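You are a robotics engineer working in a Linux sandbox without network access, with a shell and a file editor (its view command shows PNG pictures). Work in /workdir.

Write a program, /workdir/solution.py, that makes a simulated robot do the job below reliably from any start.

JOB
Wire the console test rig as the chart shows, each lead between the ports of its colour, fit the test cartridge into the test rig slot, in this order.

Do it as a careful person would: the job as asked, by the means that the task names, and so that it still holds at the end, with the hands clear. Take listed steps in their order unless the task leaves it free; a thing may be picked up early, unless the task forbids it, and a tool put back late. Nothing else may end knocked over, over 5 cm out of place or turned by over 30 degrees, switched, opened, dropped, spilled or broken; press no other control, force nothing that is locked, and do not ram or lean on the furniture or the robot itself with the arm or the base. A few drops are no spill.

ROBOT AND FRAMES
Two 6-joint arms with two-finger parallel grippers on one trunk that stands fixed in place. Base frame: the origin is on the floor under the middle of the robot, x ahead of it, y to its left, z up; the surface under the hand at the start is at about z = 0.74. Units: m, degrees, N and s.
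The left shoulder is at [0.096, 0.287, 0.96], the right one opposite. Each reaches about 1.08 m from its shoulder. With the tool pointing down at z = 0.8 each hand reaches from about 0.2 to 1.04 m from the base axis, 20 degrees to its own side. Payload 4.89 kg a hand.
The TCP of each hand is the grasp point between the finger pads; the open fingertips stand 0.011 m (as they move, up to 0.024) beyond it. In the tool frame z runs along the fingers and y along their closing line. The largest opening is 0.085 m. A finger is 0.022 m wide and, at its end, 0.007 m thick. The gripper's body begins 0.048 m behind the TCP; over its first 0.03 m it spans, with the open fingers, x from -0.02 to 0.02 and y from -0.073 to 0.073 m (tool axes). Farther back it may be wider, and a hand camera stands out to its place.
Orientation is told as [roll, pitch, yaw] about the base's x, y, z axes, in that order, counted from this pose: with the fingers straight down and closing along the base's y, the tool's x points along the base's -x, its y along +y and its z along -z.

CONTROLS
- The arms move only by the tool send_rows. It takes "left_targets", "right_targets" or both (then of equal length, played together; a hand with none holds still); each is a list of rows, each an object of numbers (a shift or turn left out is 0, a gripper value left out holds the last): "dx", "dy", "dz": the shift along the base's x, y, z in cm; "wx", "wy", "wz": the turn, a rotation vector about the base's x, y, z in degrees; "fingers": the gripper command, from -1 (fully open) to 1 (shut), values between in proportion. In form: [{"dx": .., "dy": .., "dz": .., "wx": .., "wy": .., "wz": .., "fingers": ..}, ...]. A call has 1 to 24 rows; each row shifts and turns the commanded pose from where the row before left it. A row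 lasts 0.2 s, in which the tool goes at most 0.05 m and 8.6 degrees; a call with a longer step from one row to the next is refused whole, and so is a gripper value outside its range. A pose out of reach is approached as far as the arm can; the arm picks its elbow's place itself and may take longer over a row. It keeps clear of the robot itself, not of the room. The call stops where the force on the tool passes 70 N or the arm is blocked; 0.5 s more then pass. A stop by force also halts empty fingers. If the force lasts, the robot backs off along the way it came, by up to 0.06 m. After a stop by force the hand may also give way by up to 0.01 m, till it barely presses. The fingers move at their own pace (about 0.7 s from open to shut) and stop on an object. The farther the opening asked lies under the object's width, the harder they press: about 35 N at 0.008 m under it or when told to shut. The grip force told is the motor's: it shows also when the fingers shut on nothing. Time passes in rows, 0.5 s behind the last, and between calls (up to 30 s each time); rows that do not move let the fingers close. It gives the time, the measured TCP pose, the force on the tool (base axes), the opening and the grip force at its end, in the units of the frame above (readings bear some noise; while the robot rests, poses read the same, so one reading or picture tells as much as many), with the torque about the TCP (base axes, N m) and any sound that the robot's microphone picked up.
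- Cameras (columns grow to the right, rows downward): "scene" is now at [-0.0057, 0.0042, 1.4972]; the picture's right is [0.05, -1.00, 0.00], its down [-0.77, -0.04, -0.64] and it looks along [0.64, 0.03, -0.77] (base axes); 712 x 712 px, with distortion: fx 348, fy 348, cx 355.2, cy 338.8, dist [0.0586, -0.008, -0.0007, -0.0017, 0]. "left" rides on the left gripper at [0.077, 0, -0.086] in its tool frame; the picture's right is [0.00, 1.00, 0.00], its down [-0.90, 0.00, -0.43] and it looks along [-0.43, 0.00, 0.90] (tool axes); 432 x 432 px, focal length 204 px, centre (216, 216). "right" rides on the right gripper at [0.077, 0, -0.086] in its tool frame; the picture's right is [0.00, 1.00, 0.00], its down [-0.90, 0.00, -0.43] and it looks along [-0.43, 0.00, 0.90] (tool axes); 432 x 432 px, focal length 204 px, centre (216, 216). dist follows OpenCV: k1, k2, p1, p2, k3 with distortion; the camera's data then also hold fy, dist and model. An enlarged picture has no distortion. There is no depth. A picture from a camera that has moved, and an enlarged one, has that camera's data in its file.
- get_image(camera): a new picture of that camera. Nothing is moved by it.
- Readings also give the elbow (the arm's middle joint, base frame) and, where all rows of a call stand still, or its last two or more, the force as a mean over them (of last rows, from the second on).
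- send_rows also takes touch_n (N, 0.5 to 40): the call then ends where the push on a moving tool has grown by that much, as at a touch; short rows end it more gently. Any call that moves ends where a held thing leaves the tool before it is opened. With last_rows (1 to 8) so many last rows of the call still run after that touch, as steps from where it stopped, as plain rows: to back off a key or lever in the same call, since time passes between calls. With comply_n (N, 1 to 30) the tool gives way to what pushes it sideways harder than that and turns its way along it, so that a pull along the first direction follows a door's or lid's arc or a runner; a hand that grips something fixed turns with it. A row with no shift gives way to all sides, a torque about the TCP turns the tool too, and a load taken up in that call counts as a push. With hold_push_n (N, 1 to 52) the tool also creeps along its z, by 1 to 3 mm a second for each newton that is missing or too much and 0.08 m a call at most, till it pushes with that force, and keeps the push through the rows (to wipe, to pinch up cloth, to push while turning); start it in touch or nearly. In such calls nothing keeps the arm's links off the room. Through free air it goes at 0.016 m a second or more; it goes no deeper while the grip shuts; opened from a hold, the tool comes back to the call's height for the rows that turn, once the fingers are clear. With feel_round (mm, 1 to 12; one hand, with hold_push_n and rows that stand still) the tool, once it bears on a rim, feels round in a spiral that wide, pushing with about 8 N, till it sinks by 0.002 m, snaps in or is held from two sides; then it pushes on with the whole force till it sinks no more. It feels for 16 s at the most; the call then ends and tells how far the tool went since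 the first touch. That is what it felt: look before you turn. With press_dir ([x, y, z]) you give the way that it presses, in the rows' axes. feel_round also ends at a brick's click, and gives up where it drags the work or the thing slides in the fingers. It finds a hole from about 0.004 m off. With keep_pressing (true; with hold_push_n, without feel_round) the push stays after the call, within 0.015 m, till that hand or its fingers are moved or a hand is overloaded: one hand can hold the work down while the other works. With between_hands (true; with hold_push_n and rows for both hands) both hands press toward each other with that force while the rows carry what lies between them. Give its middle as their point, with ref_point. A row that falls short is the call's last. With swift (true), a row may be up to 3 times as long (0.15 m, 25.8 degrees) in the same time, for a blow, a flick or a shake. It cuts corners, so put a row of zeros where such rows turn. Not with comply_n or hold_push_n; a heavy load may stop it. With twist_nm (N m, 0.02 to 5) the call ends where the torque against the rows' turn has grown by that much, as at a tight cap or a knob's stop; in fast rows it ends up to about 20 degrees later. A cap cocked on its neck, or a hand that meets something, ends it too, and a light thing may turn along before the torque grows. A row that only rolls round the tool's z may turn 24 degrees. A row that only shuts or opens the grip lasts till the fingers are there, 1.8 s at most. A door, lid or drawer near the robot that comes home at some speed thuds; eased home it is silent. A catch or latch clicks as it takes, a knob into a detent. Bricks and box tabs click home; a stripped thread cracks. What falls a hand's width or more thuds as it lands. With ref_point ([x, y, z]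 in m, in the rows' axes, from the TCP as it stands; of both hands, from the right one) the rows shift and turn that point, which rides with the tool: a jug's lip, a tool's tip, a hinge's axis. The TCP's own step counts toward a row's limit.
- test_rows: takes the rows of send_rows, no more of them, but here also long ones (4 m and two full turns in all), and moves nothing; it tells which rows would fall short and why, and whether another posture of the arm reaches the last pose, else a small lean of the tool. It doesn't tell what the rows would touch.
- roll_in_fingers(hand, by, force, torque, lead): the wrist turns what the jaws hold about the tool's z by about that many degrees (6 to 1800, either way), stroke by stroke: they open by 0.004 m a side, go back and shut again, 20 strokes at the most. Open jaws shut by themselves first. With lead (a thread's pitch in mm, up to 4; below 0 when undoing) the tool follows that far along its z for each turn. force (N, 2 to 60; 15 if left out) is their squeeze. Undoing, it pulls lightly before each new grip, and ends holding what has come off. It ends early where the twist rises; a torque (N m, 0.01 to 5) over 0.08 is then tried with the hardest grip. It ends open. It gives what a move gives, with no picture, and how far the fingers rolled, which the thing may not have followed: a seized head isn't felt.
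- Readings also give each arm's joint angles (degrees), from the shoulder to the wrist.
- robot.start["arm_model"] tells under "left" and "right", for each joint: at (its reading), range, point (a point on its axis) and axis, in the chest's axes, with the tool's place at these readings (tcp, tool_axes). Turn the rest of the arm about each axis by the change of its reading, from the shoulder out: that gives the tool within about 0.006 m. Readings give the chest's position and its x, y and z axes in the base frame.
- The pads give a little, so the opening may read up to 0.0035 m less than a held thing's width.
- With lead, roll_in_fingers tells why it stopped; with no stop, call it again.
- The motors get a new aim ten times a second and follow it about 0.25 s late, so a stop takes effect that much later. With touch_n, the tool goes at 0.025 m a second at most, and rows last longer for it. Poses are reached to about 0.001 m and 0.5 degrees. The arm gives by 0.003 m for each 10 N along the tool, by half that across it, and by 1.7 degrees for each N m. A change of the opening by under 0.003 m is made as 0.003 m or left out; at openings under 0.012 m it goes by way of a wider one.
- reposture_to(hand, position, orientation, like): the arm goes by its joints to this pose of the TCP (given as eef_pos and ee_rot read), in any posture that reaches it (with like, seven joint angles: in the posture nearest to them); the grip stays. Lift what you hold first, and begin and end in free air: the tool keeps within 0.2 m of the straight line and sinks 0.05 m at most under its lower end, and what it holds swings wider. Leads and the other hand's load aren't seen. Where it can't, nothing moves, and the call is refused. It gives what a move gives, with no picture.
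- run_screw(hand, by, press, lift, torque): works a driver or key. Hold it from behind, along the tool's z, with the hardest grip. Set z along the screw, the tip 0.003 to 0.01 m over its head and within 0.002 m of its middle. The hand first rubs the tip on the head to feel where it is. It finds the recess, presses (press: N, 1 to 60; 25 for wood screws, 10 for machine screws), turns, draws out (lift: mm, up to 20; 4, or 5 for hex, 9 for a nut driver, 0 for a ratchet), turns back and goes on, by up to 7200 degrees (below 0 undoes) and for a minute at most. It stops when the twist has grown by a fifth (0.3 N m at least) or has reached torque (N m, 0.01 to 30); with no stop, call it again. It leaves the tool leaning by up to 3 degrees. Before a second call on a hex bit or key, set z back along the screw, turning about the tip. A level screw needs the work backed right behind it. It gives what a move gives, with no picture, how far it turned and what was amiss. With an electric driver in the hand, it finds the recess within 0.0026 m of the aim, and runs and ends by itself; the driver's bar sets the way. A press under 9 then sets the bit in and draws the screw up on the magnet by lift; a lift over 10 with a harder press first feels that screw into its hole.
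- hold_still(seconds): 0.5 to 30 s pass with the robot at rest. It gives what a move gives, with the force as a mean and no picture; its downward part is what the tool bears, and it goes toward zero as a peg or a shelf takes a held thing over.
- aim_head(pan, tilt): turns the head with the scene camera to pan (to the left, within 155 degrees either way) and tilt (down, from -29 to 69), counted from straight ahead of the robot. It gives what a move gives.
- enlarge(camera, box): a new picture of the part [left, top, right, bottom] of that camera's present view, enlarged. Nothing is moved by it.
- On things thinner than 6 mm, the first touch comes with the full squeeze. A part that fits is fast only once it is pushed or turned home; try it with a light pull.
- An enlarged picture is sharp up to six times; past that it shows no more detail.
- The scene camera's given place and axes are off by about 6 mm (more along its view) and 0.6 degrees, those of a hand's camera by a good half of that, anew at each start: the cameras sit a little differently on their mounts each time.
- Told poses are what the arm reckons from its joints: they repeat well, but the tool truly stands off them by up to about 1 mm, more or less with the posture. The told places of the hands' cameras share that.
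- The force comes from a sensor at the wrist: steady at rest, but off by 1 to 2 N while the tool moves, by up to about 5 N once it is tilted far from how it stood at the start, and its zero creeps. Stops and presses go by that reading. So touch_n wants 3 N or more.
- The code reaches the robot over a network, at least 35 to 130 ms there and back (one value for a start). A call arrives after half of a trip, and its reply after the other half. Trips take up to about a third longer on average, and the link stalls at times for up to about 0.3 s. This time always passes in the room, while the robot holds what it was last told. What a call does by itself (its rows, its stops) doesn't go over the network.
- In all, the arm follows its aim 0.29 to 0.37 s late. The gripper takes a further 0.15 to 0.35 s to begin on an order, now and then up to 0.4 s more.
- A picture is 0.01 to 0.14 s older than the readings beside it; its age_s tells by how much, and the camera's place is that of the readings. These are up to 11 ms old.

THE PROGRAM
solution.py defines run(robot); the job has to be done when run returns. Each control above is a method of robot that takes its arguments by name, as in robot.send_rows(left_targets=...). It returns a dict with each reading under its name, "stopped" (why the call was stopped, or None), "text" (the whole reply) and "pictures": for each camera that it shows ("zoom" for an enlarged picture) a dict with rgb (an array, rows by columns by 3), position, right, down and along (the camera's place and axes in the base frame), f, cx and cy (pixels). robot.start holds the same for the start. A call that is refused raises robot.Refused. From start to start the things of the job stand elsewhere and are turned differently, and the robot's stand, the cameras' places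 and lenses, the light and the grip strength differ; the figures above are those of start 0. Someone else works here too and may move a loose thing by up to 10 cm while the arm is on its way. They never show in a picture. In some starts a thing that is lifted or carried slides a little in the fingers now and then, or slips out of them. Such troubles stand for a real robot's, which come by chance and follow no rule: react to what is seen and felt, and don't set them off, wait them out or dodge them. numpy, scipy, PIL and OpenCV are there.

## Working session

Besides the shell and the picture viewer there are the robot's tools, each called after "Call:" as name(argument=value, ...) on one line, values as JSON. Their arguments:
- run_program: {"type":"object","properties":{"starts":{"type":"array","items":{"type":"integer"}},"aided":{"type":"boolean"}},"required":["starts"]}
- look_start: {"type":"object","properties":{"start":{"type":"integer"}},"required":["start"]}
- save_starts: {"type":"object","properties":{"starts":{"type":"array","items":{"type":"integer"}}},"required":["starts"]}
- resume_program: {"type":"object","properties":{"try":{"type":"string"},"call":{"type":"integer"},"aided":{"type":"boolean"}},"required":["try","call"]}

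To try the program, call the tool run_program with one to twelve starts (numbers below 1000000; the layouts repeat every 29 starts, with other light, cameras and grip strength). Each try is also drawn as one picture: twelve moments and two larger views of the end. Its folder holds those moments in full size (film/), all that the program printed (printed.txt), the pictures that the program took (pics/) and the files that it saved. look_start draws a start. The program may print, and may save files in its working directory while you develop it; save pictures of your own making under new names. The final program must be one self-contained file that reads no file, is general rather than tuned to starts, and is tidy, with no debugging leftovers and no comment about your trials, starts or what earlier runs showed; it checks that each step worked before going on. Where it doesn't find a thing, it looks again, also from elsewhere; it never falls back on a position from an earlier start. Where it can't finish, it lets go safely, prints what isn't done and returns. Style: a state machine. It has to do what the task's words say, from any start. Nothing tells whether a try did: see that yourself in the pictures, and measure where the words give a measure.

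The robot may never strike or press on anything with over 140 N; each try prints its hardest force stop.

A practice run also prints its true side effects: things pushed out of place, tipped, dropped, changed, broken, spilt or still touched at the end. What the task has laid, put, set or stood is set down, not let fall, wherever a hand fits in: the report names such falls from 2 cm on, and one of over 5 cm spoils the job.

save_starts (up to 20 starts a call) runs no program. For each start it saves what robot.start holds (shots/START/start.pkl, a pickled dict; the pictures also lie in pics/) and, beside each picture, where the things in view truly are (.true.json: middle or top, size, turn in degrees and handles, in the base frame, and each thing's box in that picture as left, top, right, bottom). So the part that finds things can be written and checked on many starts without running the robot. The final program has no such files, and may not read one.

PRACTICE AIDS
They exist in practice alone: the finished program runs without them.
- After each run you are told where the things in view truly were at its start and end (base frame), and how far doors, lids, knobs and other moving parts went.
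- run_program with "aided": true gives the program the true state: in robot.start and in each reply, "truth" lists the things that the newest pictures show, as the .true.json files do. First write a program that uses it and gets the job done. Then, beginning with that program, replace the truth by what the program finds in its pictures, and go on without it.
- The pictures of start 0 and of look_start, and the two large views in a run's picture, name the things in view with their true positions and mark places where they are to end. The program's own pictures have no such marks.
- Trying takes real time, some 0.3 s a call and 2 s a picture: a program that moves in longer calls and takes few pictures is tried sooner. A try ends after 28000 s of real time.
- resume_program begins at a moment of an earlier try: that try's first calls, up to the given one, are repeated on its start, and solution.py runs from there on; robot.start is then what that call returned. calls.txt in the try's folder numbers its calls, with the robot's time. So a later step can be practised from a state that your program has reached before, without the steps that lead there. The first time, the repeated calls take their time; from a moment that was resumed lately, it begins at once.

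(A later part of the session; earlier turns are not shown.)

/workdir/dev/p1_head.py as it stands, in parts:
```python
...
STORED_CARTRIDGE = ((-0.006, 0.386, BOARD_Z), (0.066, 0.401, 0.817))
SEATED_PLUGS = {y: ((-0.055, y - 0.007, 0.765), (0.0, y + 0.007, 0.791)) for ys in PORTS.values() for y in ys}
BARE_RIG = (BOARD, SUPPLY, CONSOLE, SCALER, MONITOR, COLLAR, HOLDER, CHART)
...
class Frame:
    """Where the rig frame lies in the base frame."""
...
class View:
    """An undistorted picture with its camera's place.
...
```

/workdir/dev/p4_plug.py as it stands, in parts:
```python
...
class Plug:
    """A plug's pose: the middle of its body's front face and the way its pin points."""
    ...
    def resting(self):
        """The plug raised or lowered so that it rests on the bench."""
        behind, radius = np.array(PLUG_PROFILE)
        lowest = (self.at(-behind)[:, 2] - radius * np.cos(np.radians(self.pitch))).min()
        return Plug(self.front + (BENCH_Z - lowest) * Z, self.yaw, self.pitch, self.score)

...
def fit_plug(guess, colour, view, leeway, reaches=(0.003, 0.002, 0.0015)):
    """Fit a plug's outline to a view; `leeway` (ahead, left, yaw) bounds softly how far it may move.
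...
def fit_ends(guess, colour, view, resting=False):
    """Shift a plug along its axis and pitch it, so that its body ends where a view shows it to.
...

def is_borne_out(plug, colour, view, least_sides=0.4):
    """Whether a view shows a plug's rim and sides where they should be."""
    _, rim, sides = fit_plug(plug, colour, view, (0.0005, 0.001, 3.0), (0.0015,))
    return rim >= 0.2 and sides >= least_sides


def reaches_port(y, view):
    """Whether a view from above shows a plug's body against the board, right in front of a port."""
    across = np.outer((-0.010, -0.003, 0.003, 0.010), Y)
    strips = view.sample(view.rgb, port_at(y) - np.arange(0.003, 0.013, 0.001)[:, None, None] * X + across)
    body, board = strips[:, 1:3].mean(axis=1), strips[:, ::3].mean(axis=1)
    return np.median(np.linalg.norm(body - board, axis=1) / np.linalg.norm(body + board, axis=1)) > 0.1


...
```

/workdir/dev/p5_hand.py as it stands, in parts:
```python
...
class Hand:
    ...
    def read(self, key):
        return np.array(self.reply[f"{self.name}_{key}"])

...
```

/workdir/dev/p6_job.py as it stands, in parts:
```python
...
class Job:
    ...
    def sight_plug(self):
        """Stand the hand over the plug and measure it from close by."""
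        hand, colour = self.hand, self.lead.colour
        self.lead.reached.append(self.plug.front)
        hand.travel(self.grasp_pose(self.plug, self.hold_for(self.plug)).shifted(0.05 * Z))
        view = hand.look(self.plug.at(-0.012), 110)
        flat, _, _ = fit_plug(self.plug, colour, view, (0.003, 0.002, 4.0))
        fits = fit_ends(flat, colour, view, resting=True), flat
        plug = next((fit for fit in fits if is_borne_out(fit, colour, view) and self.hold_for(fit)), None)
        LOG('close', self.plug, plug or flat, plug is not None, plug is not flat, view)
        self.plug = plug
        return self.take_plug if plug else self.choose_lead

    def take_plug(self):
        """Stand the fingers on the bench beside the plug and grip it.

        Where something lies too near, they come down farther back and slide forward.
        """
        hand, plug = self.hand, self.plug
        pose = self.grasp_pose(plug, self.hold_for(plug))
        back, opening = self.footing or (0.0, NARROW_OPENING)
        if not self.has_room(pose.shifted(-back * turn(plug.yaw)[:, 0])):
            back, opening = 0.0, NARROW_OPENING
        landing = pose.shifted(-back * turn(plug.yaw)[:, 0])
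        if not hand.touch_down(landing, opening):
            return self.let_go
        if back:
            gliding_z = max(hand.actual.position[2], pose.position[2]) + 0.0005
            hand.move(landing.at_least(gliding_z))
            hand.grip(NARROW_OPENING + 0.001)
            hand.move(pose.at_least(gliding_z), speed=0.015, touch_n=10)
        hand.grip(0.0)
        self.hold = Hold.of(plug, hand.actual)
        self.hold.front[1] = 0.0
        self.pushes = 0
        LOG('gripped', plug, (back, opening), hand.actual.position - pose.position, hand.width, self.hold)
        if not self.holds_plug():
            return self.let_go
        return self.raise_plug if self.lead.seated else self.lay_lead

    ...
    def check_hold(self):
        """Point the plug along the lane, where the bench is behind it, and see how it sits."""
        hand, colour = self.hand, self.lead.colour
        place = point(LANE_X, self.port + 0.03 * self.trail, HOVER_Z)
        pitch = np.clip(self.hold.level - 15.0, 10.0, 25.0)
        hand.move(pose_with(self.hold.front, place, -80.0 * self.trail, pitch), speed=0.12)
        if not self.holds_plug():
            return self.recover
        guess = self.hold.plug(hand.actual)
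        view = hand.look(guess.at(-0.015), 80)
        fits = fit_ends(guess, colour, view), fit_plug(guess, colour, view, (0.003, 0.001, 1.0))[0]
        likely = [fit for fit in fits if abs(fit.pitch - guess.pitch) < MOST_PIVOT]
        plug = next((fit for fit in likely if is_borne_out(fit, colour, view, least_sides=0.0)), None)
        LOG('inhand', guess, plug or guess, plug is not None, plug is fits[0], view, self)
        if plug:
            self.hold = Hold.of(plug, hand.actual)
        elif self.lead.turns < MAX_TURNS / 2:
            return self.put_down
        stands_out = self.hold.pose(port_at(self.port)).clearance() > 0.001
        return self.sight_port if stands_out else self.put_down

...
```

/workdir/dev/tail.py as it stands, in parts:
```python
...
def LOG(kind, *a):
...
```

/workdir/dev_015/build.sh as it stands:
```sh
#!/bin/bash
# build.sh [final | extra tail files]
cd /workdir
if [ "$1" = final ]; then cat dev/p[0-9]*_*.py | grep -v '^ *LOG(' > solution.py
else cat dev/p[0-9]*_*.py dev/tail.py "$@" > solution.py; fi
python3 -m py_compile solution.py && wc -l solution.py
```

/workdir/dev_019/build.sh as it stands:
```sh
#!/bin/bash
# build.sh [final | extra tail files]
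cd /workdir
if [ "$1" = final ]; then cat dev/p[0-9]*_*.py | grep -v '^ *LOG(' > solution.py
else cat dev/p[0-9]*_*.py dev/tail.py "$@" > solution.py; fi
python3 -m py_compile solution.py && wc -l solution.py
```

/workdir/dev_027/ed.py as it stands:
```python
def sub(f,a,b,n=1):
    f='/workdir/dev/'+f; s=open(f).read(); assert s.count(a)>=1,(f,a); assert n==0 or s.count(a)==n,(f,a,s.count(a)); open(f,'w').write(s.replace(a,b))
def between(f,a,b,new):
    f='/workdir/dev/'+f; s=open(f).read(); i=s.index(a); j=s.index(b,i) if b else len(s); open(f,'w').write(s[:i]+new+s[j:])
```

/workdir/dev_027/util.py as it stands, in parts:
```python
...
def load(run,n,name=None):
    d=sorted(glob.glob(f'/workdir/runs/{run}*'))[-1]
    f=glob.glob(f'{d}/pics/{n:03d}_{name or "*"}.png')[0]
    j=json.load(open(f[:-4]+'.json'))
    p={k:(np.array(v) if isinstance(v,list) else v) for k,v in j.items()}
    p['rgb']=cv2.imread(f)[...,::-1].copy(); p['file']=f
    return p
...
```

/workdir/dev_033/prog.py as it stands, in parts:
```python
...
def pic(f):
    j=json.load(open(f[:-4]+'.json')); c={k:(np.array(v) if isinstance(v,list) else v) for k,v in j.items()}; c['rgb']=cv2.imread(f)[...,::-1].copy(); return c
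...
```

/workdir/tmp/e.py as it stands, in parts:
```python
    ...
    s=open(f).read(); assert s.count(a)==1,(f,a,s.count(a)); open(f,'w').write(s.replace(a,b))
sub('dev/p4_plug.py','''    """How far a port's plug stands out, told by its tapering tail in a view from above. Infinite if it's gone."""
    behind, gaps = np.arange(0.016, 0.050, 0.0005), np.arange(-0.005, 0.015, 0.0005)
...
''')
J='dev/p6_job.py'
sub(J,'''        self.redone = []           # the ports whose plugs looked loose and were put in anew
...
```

View /workdir/tmp/a.png

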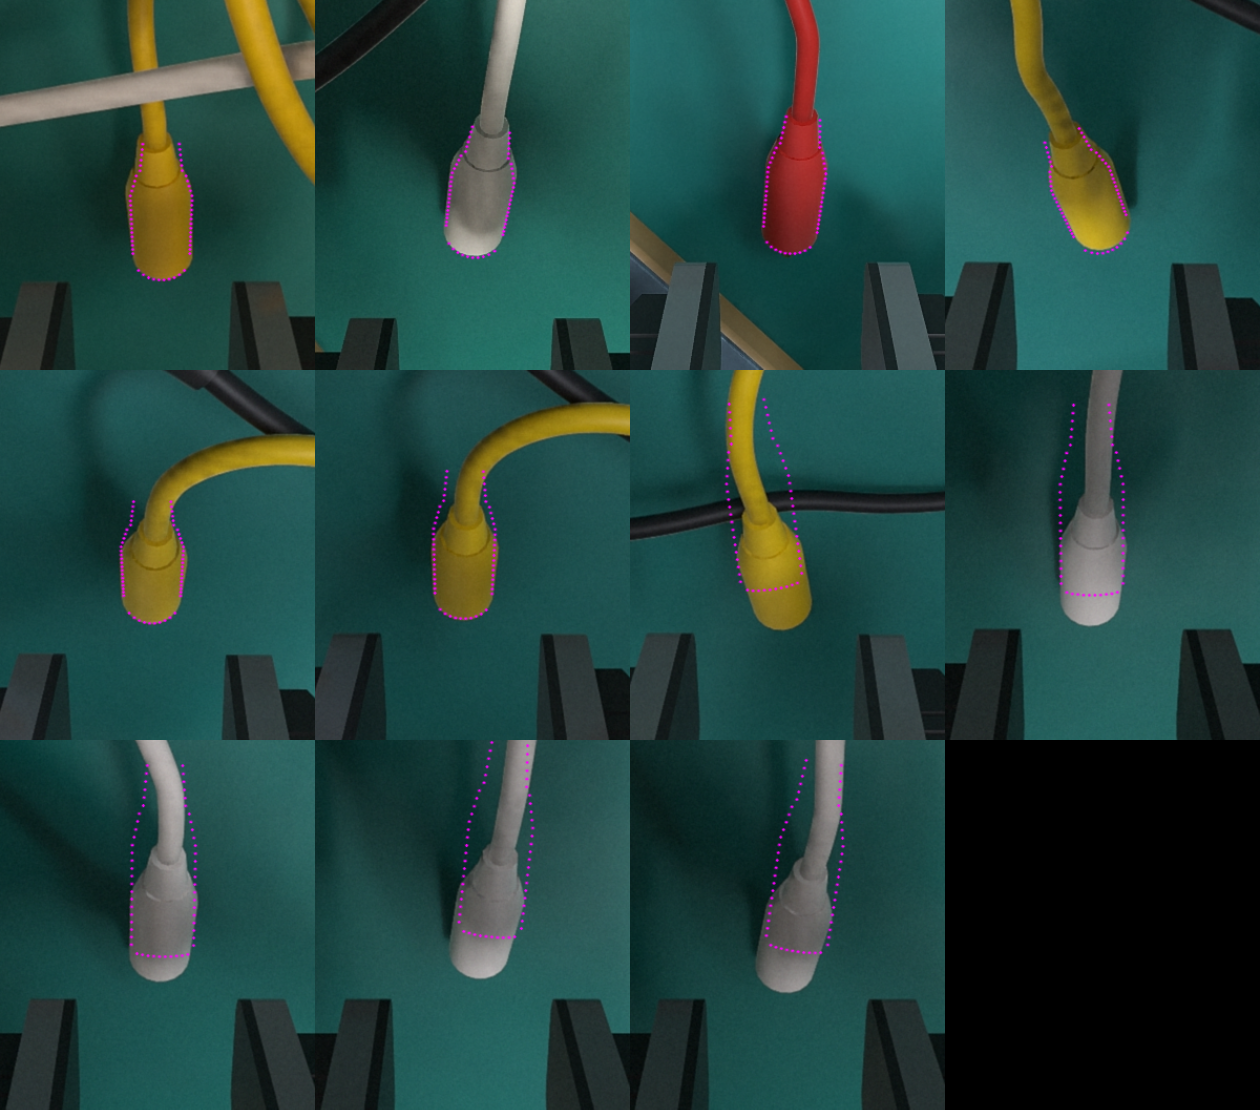

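```bash
cd /workdir && cat > dev/ctest2.py <<'E'
exec(open('/workdir/dev/prog.py').read())
from multiprocessing import Pool
S=[s for s in pickle.load(open('/workdir/tmp/cset.pkl','rb')) if s['kind']=='close']
def one(s):
    v=View(pic(s['file']),Frame(*s['frame']),s['mount']); c=s['colour']
    flat,_,_=fit_plug(Plug(*s['guess']),c,v,(0.003,0.002,4.0))
    out=[]
    for p in (0,-25):
        g=flat if not p else fit_plug(Plug(flat.front,flat.yaw,p).resting(),c,v,(0.003,0.002,4.0))[0]
        e=fit_ends(g,c,v,resting=True); out.append((e.pitch,*fit_plug(e,c,v,(0.0005,0.001,3.0),(0.0015,))[1:]))
    out.append((0.0,*fit_plug(flat,c,v,(0.0005,0.001,3.0),(0.0015,))[1:]))
    return s['file'][14:],c,s['pitch'],np.array(out)
with Pool(8) as p: R=p.map(one,S)
pickle.dump(R,open('/workdir/tmp/cres.pkl','wb'))
E
python3 dev/ctest2.py; python3 - <<'E'
import pickle,numpy as np
np.set_printoptions(precision=2,suppress=True,linewidth=160)
R=pickle.load(open('/workdir/tmp/cres.pkl','rb'))
ok=lambda o:o[1]>=.2 and o[2]>=.4
def old(O): return next((o[0] for o in (O[0],O[2]) if ok(o)),None)
def new(O,m):
    c=[(o[2]+b,o[0]) for o,b in zip(O,(0,-m,-1)) if ok(o)]
    return max(c)[1] if c else None
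for name,f in [('old',old)]+[(m,lambda O,m=m:new(O,m)) for m in (0,.03,.05,.1,.2,.9)]:
    e=np.array([np.nan if f(r[3]) is None else f(r[3])-r[2] for r in R]); print(name,np.isnan(e).sum(),(abs(e)>7).sum(),(abs(e)>4).sum(),np.nanstd(e).round(2))
for r in R:
    a,b=old(r[3]),new(r[3],.05)
    if r[2]<-17 or a!=b or a is None or abs(a-r[2])>7: print(r[:3],r[3].ravel())
E
```

```text
old 0 18 40 3.66
0 0 15 43 2.78
0.03 0 12 37 2.65
0.05 0 11 37 2.62
0.1 0 11 37 2.73
0.2 0 12 38 2.76
0.9 0 13 39 2.84
('019_start29/pics/220_zoom.png', 'yellow', 0) [20.    0.    0.48 -5.    0.8   1.    0.    0.8   1.  ]
('019_start38/pics/141_zoom.png', 'black', -7) [20.    0.    0.62 -5.    0.8   0.92  0.    1.    1.  ]
('020_start58/pics/198_zoom.png', 'yellow', 0) [20.    0.    0.48 -5.    0.8   0.98  0.    0.8   1.  ]
('020_start58/pics/256_zoom.png', 'yellow', -20) [-18.65   1.     0.9  -19.29   1.     0.98   0.     1.     0.79]
('020_start97/pics/245_zoom.png', 'black', 0) [ 7.34  1.    0.98 -5.    1.    1.    0.    1.    1.  ]
('023_start1/pics/375_zoom.png', 'white', -19) [-17.54   1.     0.9  -19.34   1.     0.83   0.     1.     0.75]
('023_start27/pics/366_zoom.png', 'black', 0) [20.    0.    0.58 -5.    1.    0.98  0.    0.9   0.98]
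('025_start7/pics/105_zoom.png', 'blue', 0) [20.    0.    0.5  -5.    1.    0.94  0.    1.    0.92]
('033_start580/pics/201_zoom.png', 'yellow', 0) [20.    0.    0.48 -5.    0.8   1.    0.    0.8   1.  ]
('033_start585/pics/318_zoom.png', 'red', -18) [-16.52   1.     1.   -18.09   1.     1.     0.     1.     0.85]
('033_start591/pics/346_zoom.png', 'yellow', 0) [ 16.41   0.8    0.48 -12.48   0.9    0.48   0.     0.8    0.54]
('033_start591/pics/381_zoom.png', 'yellow', -16) [20.    0.1   0.62 -5.    0.    0.48  0.    0.9   0.77]
('033_start591/pics/429_zoom.png', 'yellow', -31) [-26.87   1.     0.98 -30.01   1.     0.98   0.     1.     0.58]
('033_start591/pics/452_zoom.png', 'yellow', -12) [ -7.47   0.2    0.25 -30.16   0.1    0.31   0.     0.4    0.52]
('033_start591/pics/465_zoom.png', 'yellow', -14) [20.    0.8   0.73 -9.34  0.9   0.73  0.    0.9   0.73]
('033_start591/pics/476_zoom.png', 'yellow', -4) [-20.17   0.3    0.6  -20.35   0.4    0.62   0.     0.3    0.62]
('033_start591/pics/524_zoom.png', 'yellow', -3) [20.    0.2   0.6  -5.    0.    0.58  0.    0.8   0.65]
('033_start591/pics/537_zoom.png', 'yellow', -1) [ 20.     0.3    0.65 -14.6    0.8    0.5    0.     0.8    0.5 ]
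('033_start599/pics/062_zoom.png', 'white', 0) [-7.91  1.    1.   -8.93  1.    1.    0.    0.8   0.98]
('034_start591/pics/286_zoom.png', 'yellow', -35) [-23.33   1.     0.79 -33.73   1.     0.9    0.     1.     0.44]
('034_start591/pics/290_zoom.png', 'yellow', -35) [-15.58   1.     0.6  -33.76   1.     0.92   0.     1.     0.52]
('034_start591/pics/382_zoom.png', 'yellow', -31) [ 20.     0.1    0.44 -28.98   1.     0.98   0.     1.     0.6 ]
('034_start611/pics/298_zoom.png', 'white', 0) [-13.32   1.     0.81 -21.32   1.     0.81   0.     1.     0.73]
('034_start620/pics/236_zoom.png', 'white', -14) [10.07  1.    0.88 -5.    1.    0.94  0.    1.    0.92]
('035_start643/pics/213_zoom.png', 'white', -30) [ 20.     0.     0.44 -29.8    1.     0.96   0.     1.     0.65]
('035_start643/pics/260_zoom.png', 'white', -30) [ 20.     0.1    0.56 -29.98   1.     0.96   0.     1.     0.65]
('035_start643/pics/307_zoom.png', 'white', -31) [ 19.09   0.1    0.38 -29.75   1.     0.94   0.     1.     0.67]
('035_start643/pics/374_zoom.png', 'white', -30) [ 18.68   0.1    0.44 -28.9    1.     0.96   0.     1.     0.67]
```

```bash
cd /workdir && python3 - <<'E'
import pickle,numpy as np
np.set_printoptions(precision=2,suppress=True,linewidth=160)
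R=pickle.load(open('/workdir/tmp/cres.pkl','rb'))
ok=lambda o:o[1]>=.2 and o[2]>=.4
def new(O,b):
    c=[(o[2]+k,o[0]) for o,k in zip(O,b) if ok(o)]
    return max(c)[1] if c else None
for b in [(1,-9,0),(.1,0,.05),(.2,0,.1),(.15,0,.05),(.1,0,.03),(.2,0,.05),(.3,0,.1),(.12,0,.06),(.08,0,.04),(0,0,0)]:
    e=np.array([np.nan if new(r[3],b) is None else new(r[3],b)-r[2] for r in R]); print(b,np.isnan(e).sum(),(abs(e)>7).sum(),(abs(e)>4).sum(),(abs(e)>2.5).sum(),np.nanstd(e).round(2))
for r in R:
    a,b=new(r[3],(1,-9,0)),new(r[3],(.1,0,.05))
    if a!=b: print(r[:3],round(a),round(b),r[3].ravel())
E
```

```text
(1, -9, 0) 0 18 40 125 3.66
(0.1, 0, 0.05) 0 10 32 117 2.65
(0.2, 0, 0.1) 0 12 34 119 2.73
(0.15, 0, 0.05) 0 12 34 119 2.73
(0.1, 0, 0.03) 0 11 33 118 2.7
(0.2, 0, 0.05) 0 12 34 119 2.73
(0.3, 0, 0.1) 0 12 34 119 2.73
(0.12, 0, 0.06) 0 11 33 118 2.67
(0.08, 0, 0.04) 0 10 31 118 2.45
(0, 0, 0) 0 10 30 92 2.16
('033_start591/pics/346_zoom.png', 'yellow', 0) 16 0 [ 16.41   0.8    0.48 -12.48   0.9    0.48   0.     0.8    0.54]
('034_start591/pics/286_zoom.png', 'yellow', -35) -23 -34 [-23.33   1.     0.79 -33.73   1.     0.9    0.     1.     0.44]
('034_start591/pics/290_zoom.png', 'yellow', -35) -16 -34 [-15.58   1.     0.6  -33.76   1.     0.92   0.     1.     0.52]
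('034_start591/pics/382_zoom.png', 'yellow', -31) 0 -29 [ 20.     0.1    0.44 -28.98   1.     0.98   0.     1.     0.6 ]
('035_start643/pics/213_zoom.png', 'white', -30) 0 -30 [ 20.     0.     0.44 -29.8    1.     0.96   0.     1.     0.65]
('035_start643/pics/260_zoom.png', 'white', -30) 0 -30 [ 20.     0.1    0.56 -29.98   1.     0.96   0.     1.     0.65]
('035_start643/pics/307_zoom.png', 'white', -31) 0 -30 [ 19.09   0.1    0.38 -29.75   1.     0.94   0.     1.     0.67]
('035_start643/pics/374_zoom.png', 'white', -30) 0 -29 [ 18.68   0.1    0.44 -28.9    1.     0.96   0.     1.     0.67]
```

```bash
cd /workdir && python3 - <<'E'
exec(open('dev/ed.py').read())
between('p4_plug.py','def is_borne_out','def reaches_port','''def support(plug, colour, view):
    """The share of a plug's sides that a view shows where they should be; below zero if it lacks the rim."""
    _, rim, sides = fit_plug(plug, colour, view, (0.0005, 0.001, 3.0), (0.0015,))
    return sides if rim >= 0.2 else -1.0


def fits_on_bench(guess, colour, view):
    """The poses of a loose plug that a close view bears out, the likeliest first. It may stand nose down."""
    leeway = 0.003, 0.002, 4.0
    flat = fit_plug(guess, colour, view, leeway)[0]
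    steep = fit_plug(Plug(flat.front, flat.yaw, -25.0).resting(), colour, view, leeway)[0]
    fits = fit_ends(flat, colour, view, resting=True), flat, fit_ends(steep, colour, view, resting=True)
    supports = np.array([support(fit, colour, view) for fit in fits])
    return [fits[i] for i in np.argsort(-(supports + (0.1, 0.05, 0.0))) if supports[i] >= 0.4]


''')
between('p6_job.py','        flat, _, _ = fit_plug(self.plug','    def take_plug','''        plug = next(filter(self.hold_for, fits_on_bench(self.plug, colour, view)), None)
        LOG('close', self.plug, plug or self.plug, plug is not None, True, view)
        self.plug = plug
        return self.take_plug if plug else self.choose_lead

''')
sub('p6_job.py','if is_borne_out(fit, colour, view, least_sides=0.0)), None)','if support(fit, colour, view) >= 0), None)')
E
grep -n is_borne_out dev/p*.py; for s in 591 611; do echo "== $s"; awk '/SABOTAGE/{f=1} !f' runs/034_start$s/log.txt | cut -c1-170 | grep -E "SLIP|found|unplug \[|gaps|gripped|pushed|put_down|heard pop|inhand" | awk '/SLIP/{f=1} f'; done
```

```text
== 591
238 417.5 SLIP ('yellow', 'second') [-0.0808  0.3533  0.8496]
245 431.9 found ['(-0.074,0.353,0.7460 y132 p0.0 s1.05) room 0/24'] None
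249 442.6 found ['(-0.075,0.354,0.7460 y132 p0.0 s1.02) room 0/24'] None
255 453.9 gripped err[ 1.7 -1.6 -0.1] dyaw -2.1 dpitch 19.4 (true -35) footing [ 0. 24.] off [-0.6 -0.2  0.9] w 0.0118 hold [-15.6   0.   21.4] 20.6
259 462.3 inhand moved [-2.7  0.   1.5] p 3.4 (-7.1) 1 1 err[-0.8 -0.5  0.7] dyaw -2.7 dpitch 21.9 (true -29) w 0.0118 port -0.0267 1.0
259 462.3 == put_down yellow left
265 473.0 found ['(-0.065,-0.008,0.7460 y-64 p0.0 s1.07) room 0/24'] red
268 479.4 unplug [0.0005 0.0006 0.0001] 0.0126
269 481.8 heard pop
274 496.1 inhand moved [-1.2 -0.  -0. ] p 0.4 (5.6) 1 1 err[-0.9  0.2 -0.4] dyaw -0.7 dpitch -1.4 (true 7) w 0.0126 port 0.1466 1
280 506.9 pushed  snap [-0.7  0.2  0.4] [-2.  -0.2  2.4]
285 514.0 found ['(-0.110,0.310,0.7460 y108 p0.0 s1.05) room 0/24'] None
288 520.5 unplug [-0.      0.0003  0.0001] 0.0126
289 522.8 heard pop
294 537.1 inhand moved [-0.5 -0.   0.4] p 1.7 (6.7) 1 1 err[-0.1  0.2 -0.3] dyaw -0.5 dpitch 0.7 (true 6) w 0.0126 port 0.1466 1
300 548.0 pushed  snap [-0.3  0.3  0.4] [-1.7  0.5  2.1]
305 555.4 found ['(-0.087,0.325,0.7460 y106 p0.0 s1.02) room 0/24'] None
308 561.8 unplug [-0.      0.0004 -0.0005] 0.0126
309 564.1 heard pop
314 578.5 inhand moved [-0.7 -0.   1.9] p 7.0 (12.2) 1 1 err[-1.2 -0.3  0.6] dyaw -0.7 dpitch 5.2 (true 7) w 0.0126 port 0.1466 1
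320 588.3 pushed  [-9.5 -0.5 -0.7] [-1.1  0.2 -1.2]
324 593.9 inhand moved [-0.8  0.   0. ] p 0.8 (13.0) 1 1 err[-1.2  0.4  0.8] dyaw -0.4 dpitch 6.0 (true 7) w 0.0126 port 0.1466 1
330 607.8 pushed  snap [-1.6  0.8  2.2] [-3.4  0.  -0.1]
335 615.1 found ['(-0.123,0.307,0.7460 y112 p0.0 s1.05) room 0/20'] None
341 626.1 gripped err[ 4.4 -7.5  0.3] dyaw -32.7 dpitch 31.0 (true -31) footing [ 0. 20.] off [-0.1  0.1  3.7] w 0.0126 hold [-15.5   0.   24. ] 5.0
345 634.1 inhand moved [-1.  -1.3 -0.1] p 0.0 (4.8) 1 0 err[ 1.9 -7.  -0.3] dyaw -26.0 dpitch 28.8 (true -24) w 0.0126 port -0.0267 1.0
351 644.4 pushed  [-7.  -1.1 -0.7] [-2.7  1.2  0.2]
355 650.0 inhand moved [-1.3 -0.   1.1] p 4.3 (8.9) 1 1 err[ 0.8 -6.4  1.4] dyaw -26.8 dpitch 32.9 (true -24) w 0.0126 port -0.0267 1.0
361 675.3 pushed  [-5.8 -1.1  6.1] [-9.7  8.9  4. ]
365 680.9 inhand moved [ 1.7  0.  -1.7] p -6.9 (2.6) 1 1 err[ 3.6 -6.2  0. ] dyaw -27.8 dpitch 27.6 (true -25) w 0.0126 port -0.0267 1.0
371 701.7 pushed  [-5.1  0.3  4.4] [-2.3  0.5 -1. ]
373 704.4 == put_down yellow left
379 716.5 found ['(-0.074,-0.028,0.7460 y-38 p0.0 s1.06) room 0/24'] None
385 725.2 gripped err[-0.1 -0.8 -1.2] dyaw -0.5 dpitch 0.5 (true -6) footing [ 0. 24.] off [ 0.4 -0.2  0.7] w 0.0126 hold [-15.4   0.   21. ] 10.6
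388 728.7 inhand moved [ 0.3 -0.  -0. ] p -0.0 (-0.7) 1 1 err[ 0.7 -0.6 -0.9] dyaw -0.6 dpitch 0.3 (true -1) w 0.0126 port -0.0267 1.0
394 739.8 pushed  snap [ 1.1  0.1 -0. ] [-1.3  0.5  0.3]
== 611
227 414.8 SLIP ('white', 'lane') [-0.0484  0.158   1.1151]
232 420.5 found ['(-0.091,0.146,0.7460 y-108 p0.0 s1.05) room 0/24', '(-0.145,0.168,0.7460 y-112 p0.0 s1.03) room 0/24'] None
238 430.8 gripped err[ 2.3 -0.6  0.3] dyaw 0.5 dpitch -3.2 (true 0) footing [ 0. 24.] off [-0.2 -0.1 -0.1] w 0.0124 hold [-15.7   0.   20.2] 8.3
243 444.1 inhand moved [-0.3 -0.   0.8] p 2.8 (4.6) 1 1 err[ 2.  -0.2  1. ] dyaw -0.2 dpitch -0.4 (true 5) w 0.0124 port -0.0717 1
249 455.3 pushed  snap [ 2.   0.4 -0.1] [-0.5  0.7  0.1]
254 462.5 found ['(-0.080,0.167,0.7460 y73 p0.0 s1.07) room 0/24'] yellow
260 472.4 gripped err[0.9 0.7 0.2] dyaw -1.2 dpitch -13.3 (true 0) footing [ 0. 24.] off [ 0.  -0.2 -0. ] w 0.0124 hold [-13.2   0.   33.8] 48.3
263 475.4 inhand moved [ 4.1 -0.4 -1.8] p 0.0 (-23.3) 1 0 err[ 4.4 -1.3 -2.2] dyaw -1.9 dpitch -15.3 (true -8) w 0.0124 port 0.1016 -1.0
269 486.0 pushed  [-0.6  0.5 -3.4] [ 0.   1.3 -3.8]
273 491.4 inhand moved [-2.3  0.2  1. ] p 0.0 (-23.4) 1 0 err[ 2.8 -1.3 -0.4] dyaw -3.7 dpitch -11.4 (true -12) w 0.0124 port 0.1016 -1.0
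279 516.8 pushed  [-0.2 -1.6  3. ] [-9.2  1.4 -2.4]
283 522.5 inhand moved [-18.5   0.    6.1] p -5.2 (-27.7) 1 1 err[-10.9  -3.1   7.2] dyaw -13.3 dpitch -8.7 (true -19) w 0.0119 port 0.1016 -1.0
283 522.5 == put_down white right
289 533.7 found ['(-0.079,0.144,0.7460 y62 p0.0 s1.05) room 0/0'] None
292 539.9 unplug [ 0.0025 -0.0003 -0.0002] 0.0124
293 542.2 heard pop
298 555.5 inhand moved [-1.2  0.  -0.4] p -0.9 (4.8) 1 1 err[ 1.7 -0.2  0.2] dyaw 0.5 dpitch -0.2 (true 5) w 0.0124 port 0.1016 -1
304 566.5 pushed  snap [ 2.2  0.3 -0. ] [-0.7  0.9 -0.8]
309 573.7 found ['(-0.100,-0.185,0.7460 y-75 p0.0 s1.03) room 0/24'] None
315 583.3 gripped err[ 2.1 -0.2  0.4] dyaw 0.2 dpitch -1.0 (true 0) footing [ 0. 24.] off [ 0.6  0.2 -0.2] w 0.0124 hold [-15.6   0.   24.6] 15.8
318 587.0 inhand moved [ 0.1 -0.   0.3] p 1.2 (-4.6) 1 1 err[2.6 4.1 0.5] dyaw 18.8 dpitch -0.6 (true -4) w 0.0119 port -0.0717 1.0
324 597.9 pushed  snap [ 1.7  0.3 -0.3] [-1.1 -0.1  1.7]
330 608.7 found ['(-0.002,0.508,0.7460 y5 p0.0 s1.07) room 0/24', '(0.002,0.466,0.7460 y5 p0.0 s1.06) room 0/24'] None
336 616.4 gripped err[0.3 0.4 1.8] dyaw 0.1 dpitch 5.5 (true 0) footing [ 0. 24.] off [ 0.2 -0.6  0.2] w 0.0124 hold [-15.9   0.   22.5] 7.8
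341 629.3 inhand moved [ 1.4 -0.  -1.8] p -6.7 (-4.5) 1 1 err[1.1 0.4 0.2] dyaw -0.2 dpitch -1.5 (true -3) w 0.0124 port 0.2066 1
347 640.2 pushed  snap [ 0.7 -0.2 -0.3] [-0.4  0.3 -0.3]
352 647.1 found ['(-0.095,0.477,0.7460 y72 p0.0 s1.07) room 0/24'] None
358 656.5 gripped err[0.1 0.6 1.2] dyaw -0.4 dpitch 3.6 (true 0) footing [ 0. 24.] off [-0.4  0.8  0.6] w 0.0124 hold [-15.1   0.   22.7] 8.4
361 660.5 inhand moved [ 1.   0.  -0.3] p -1.2 (0.7) 1 1 err[1.6 0.4 0.1] dyaw 1.7 dpitch 1.7 (true -1) w 0.0124 port 0.2985 -1.0
367 671.4 pushed  snap [ 1.3 -0.4  0.2] [-0.3  0.4 -0.5]
```

```bash
cd /workdir && sed -i 's/SEATED_PLUGS = {y: ((-0.055,/SEATED_PLUGS = {y: ((-0.045,/' dev/p1_head.py && python3 - <<'E'
import glob,re,collections
D=collections.defaultdict(list)
for f in sorted(glob.glob('runs/0*/log.txt')):
    r=int(f[5:8]); s=int(re.search(r'start(\d+)',f)[1])
    if r not in (17,18,19,20,33,34,35): continue
    order=[]
    for l in open(f):
        if 'SABOTAGE' in l and r!=35: break
        m=re.search(r'== push_plug (\w+)',l)
        if m and m[1] not in order: order.append(m[1])
    D[s%29].append(''.join({'blue':'B','red':'R','white':'W','yellow':'Y','black':'K'}[c] for c in order))
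T=collections.defaultdict(list)
for d in sorted(glob.glob('runs/02[12789]_*')):
    s=int(d.split('start')[1]); T[s%29].append(int(float(open(d+'/calls.txt').read().split('\n')[-2].split()[1])))
for k in range(29): print(k,D[k],T[k])
E
```

```text
0 ['BRWYK', 'BRWYK', 'BRWYK', 'BRWYK'] [694, 647, 493]
1 ['BRWYK', 'BRWYK', 'BRWYK', 'BRWYK'] [485, 481]
2 ['BRWYK', 'YBRWK', 'KBRWY'] [509, 489]
3 ['BRWYK', 'BRWYK', 'BRWYK', 'BRWYK'] [495, 486]
4 ['BRWYK', 'B'] [514, 521]
5 ['BRWYK', 'BRWYK', 'BRWYK', 'WBRYK', 'BRWYK'] [499, 476]
6 ['BRWYK', 'BRWYK'] [519, 505]
7 ['WBRYK'] [512, 511, 516]
8 ['BRWYK', 'BRWYK', 'BRWYK', 'BRWYK'] [687, 474]
9 ['BKRWY', 'BKRWY', 'BRKWY'] [606, 584, 526]
10 ['BRWYK', 'BRWYK', 'BRWYK'] [479, 490]
11 ['BRWYK', 'BKRWY', 'BKRWY', 'BKRWY'] [495, 572, 970]
12 ['BRWYK', 'BRWYK', 'BRWYK'] [487, 486]
13 ['BRWYK', 'BRKWY'] [136, 496, 499]
14 ['BRWYK', 'WBRYK', 'WBRYK', 'WBRYK', 'WBRYK'] [516, 505]
15 ['BRWYK', 'BRWYK'] [498, 514]
16 ['BRWYK', 'BRWYK'] [512, 507]
17 ['BRWYK', 'BRWYK', 'BRWYK'] [524, 478]
18 ['BRWYK', 'BRWYK'] [545, 556, 489]
19 ['BRW', 'BRWYK', 'WBRYK', 'BRWYK'] [508, 494]
20 ['BRWYK'] [568, 506]
21 ['BRWKY'] [467]
22 ['BRWYK', 'BRWYK', 'BRWYK'] [493]
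23 ['BRWYK', 'BRWYK'] [521, 512]
24 ['WBRYK', 'WBRYK'] [480, 477]
25 ['BRWYK', 'BRWYK', 'BRWYK'] [494]
26 ['BRWYK'] [515]
27 ['BRWYK', 'BRWYK'] [553, 528]
28 ['BRWYK', 'BRWYK', 'BRWYK'] [512, 492]
```

```bash
cd /workdir && cat dev/build.sh && wc -l dev/p*.py solution_027.py
```

```text
#!/bin/bash
# build.sh [final | extra tail files]
cd /workdir
if [ "$1" = final ]; then
python3 - <<'P'
import glob,re
parts=[re.sub(r'(?m)^ *LOG\(.*\n','',open(f).read()).strip('\n') for f in sorted(glob.glob('dev/p[0-9]*_*.py'))]
open('solution.py','w').write(re.sub(r'\n{4,}','\n\n\n','\n\n\n'.join(parts))+'\n')
P
else cat dev/p[0-9]*_*.py dev/tail.py "$@" > solution.py; fi
python3 -m py_compile solution.py && wc -l solution.py
   189 dev/p1_head.py
    44 dev/p2_colour.py
    96 dev/p3_rig.py
   275 dev/p4_plug.py
    74 dev/p4_z_cartridge.py
   259 dev/p5_hand.py
    85 dev/p5_z_grasp.py
   750 dev/p6_job.py
    21 dev/prog.py
  1675 solution_027.py
  3468 total
```

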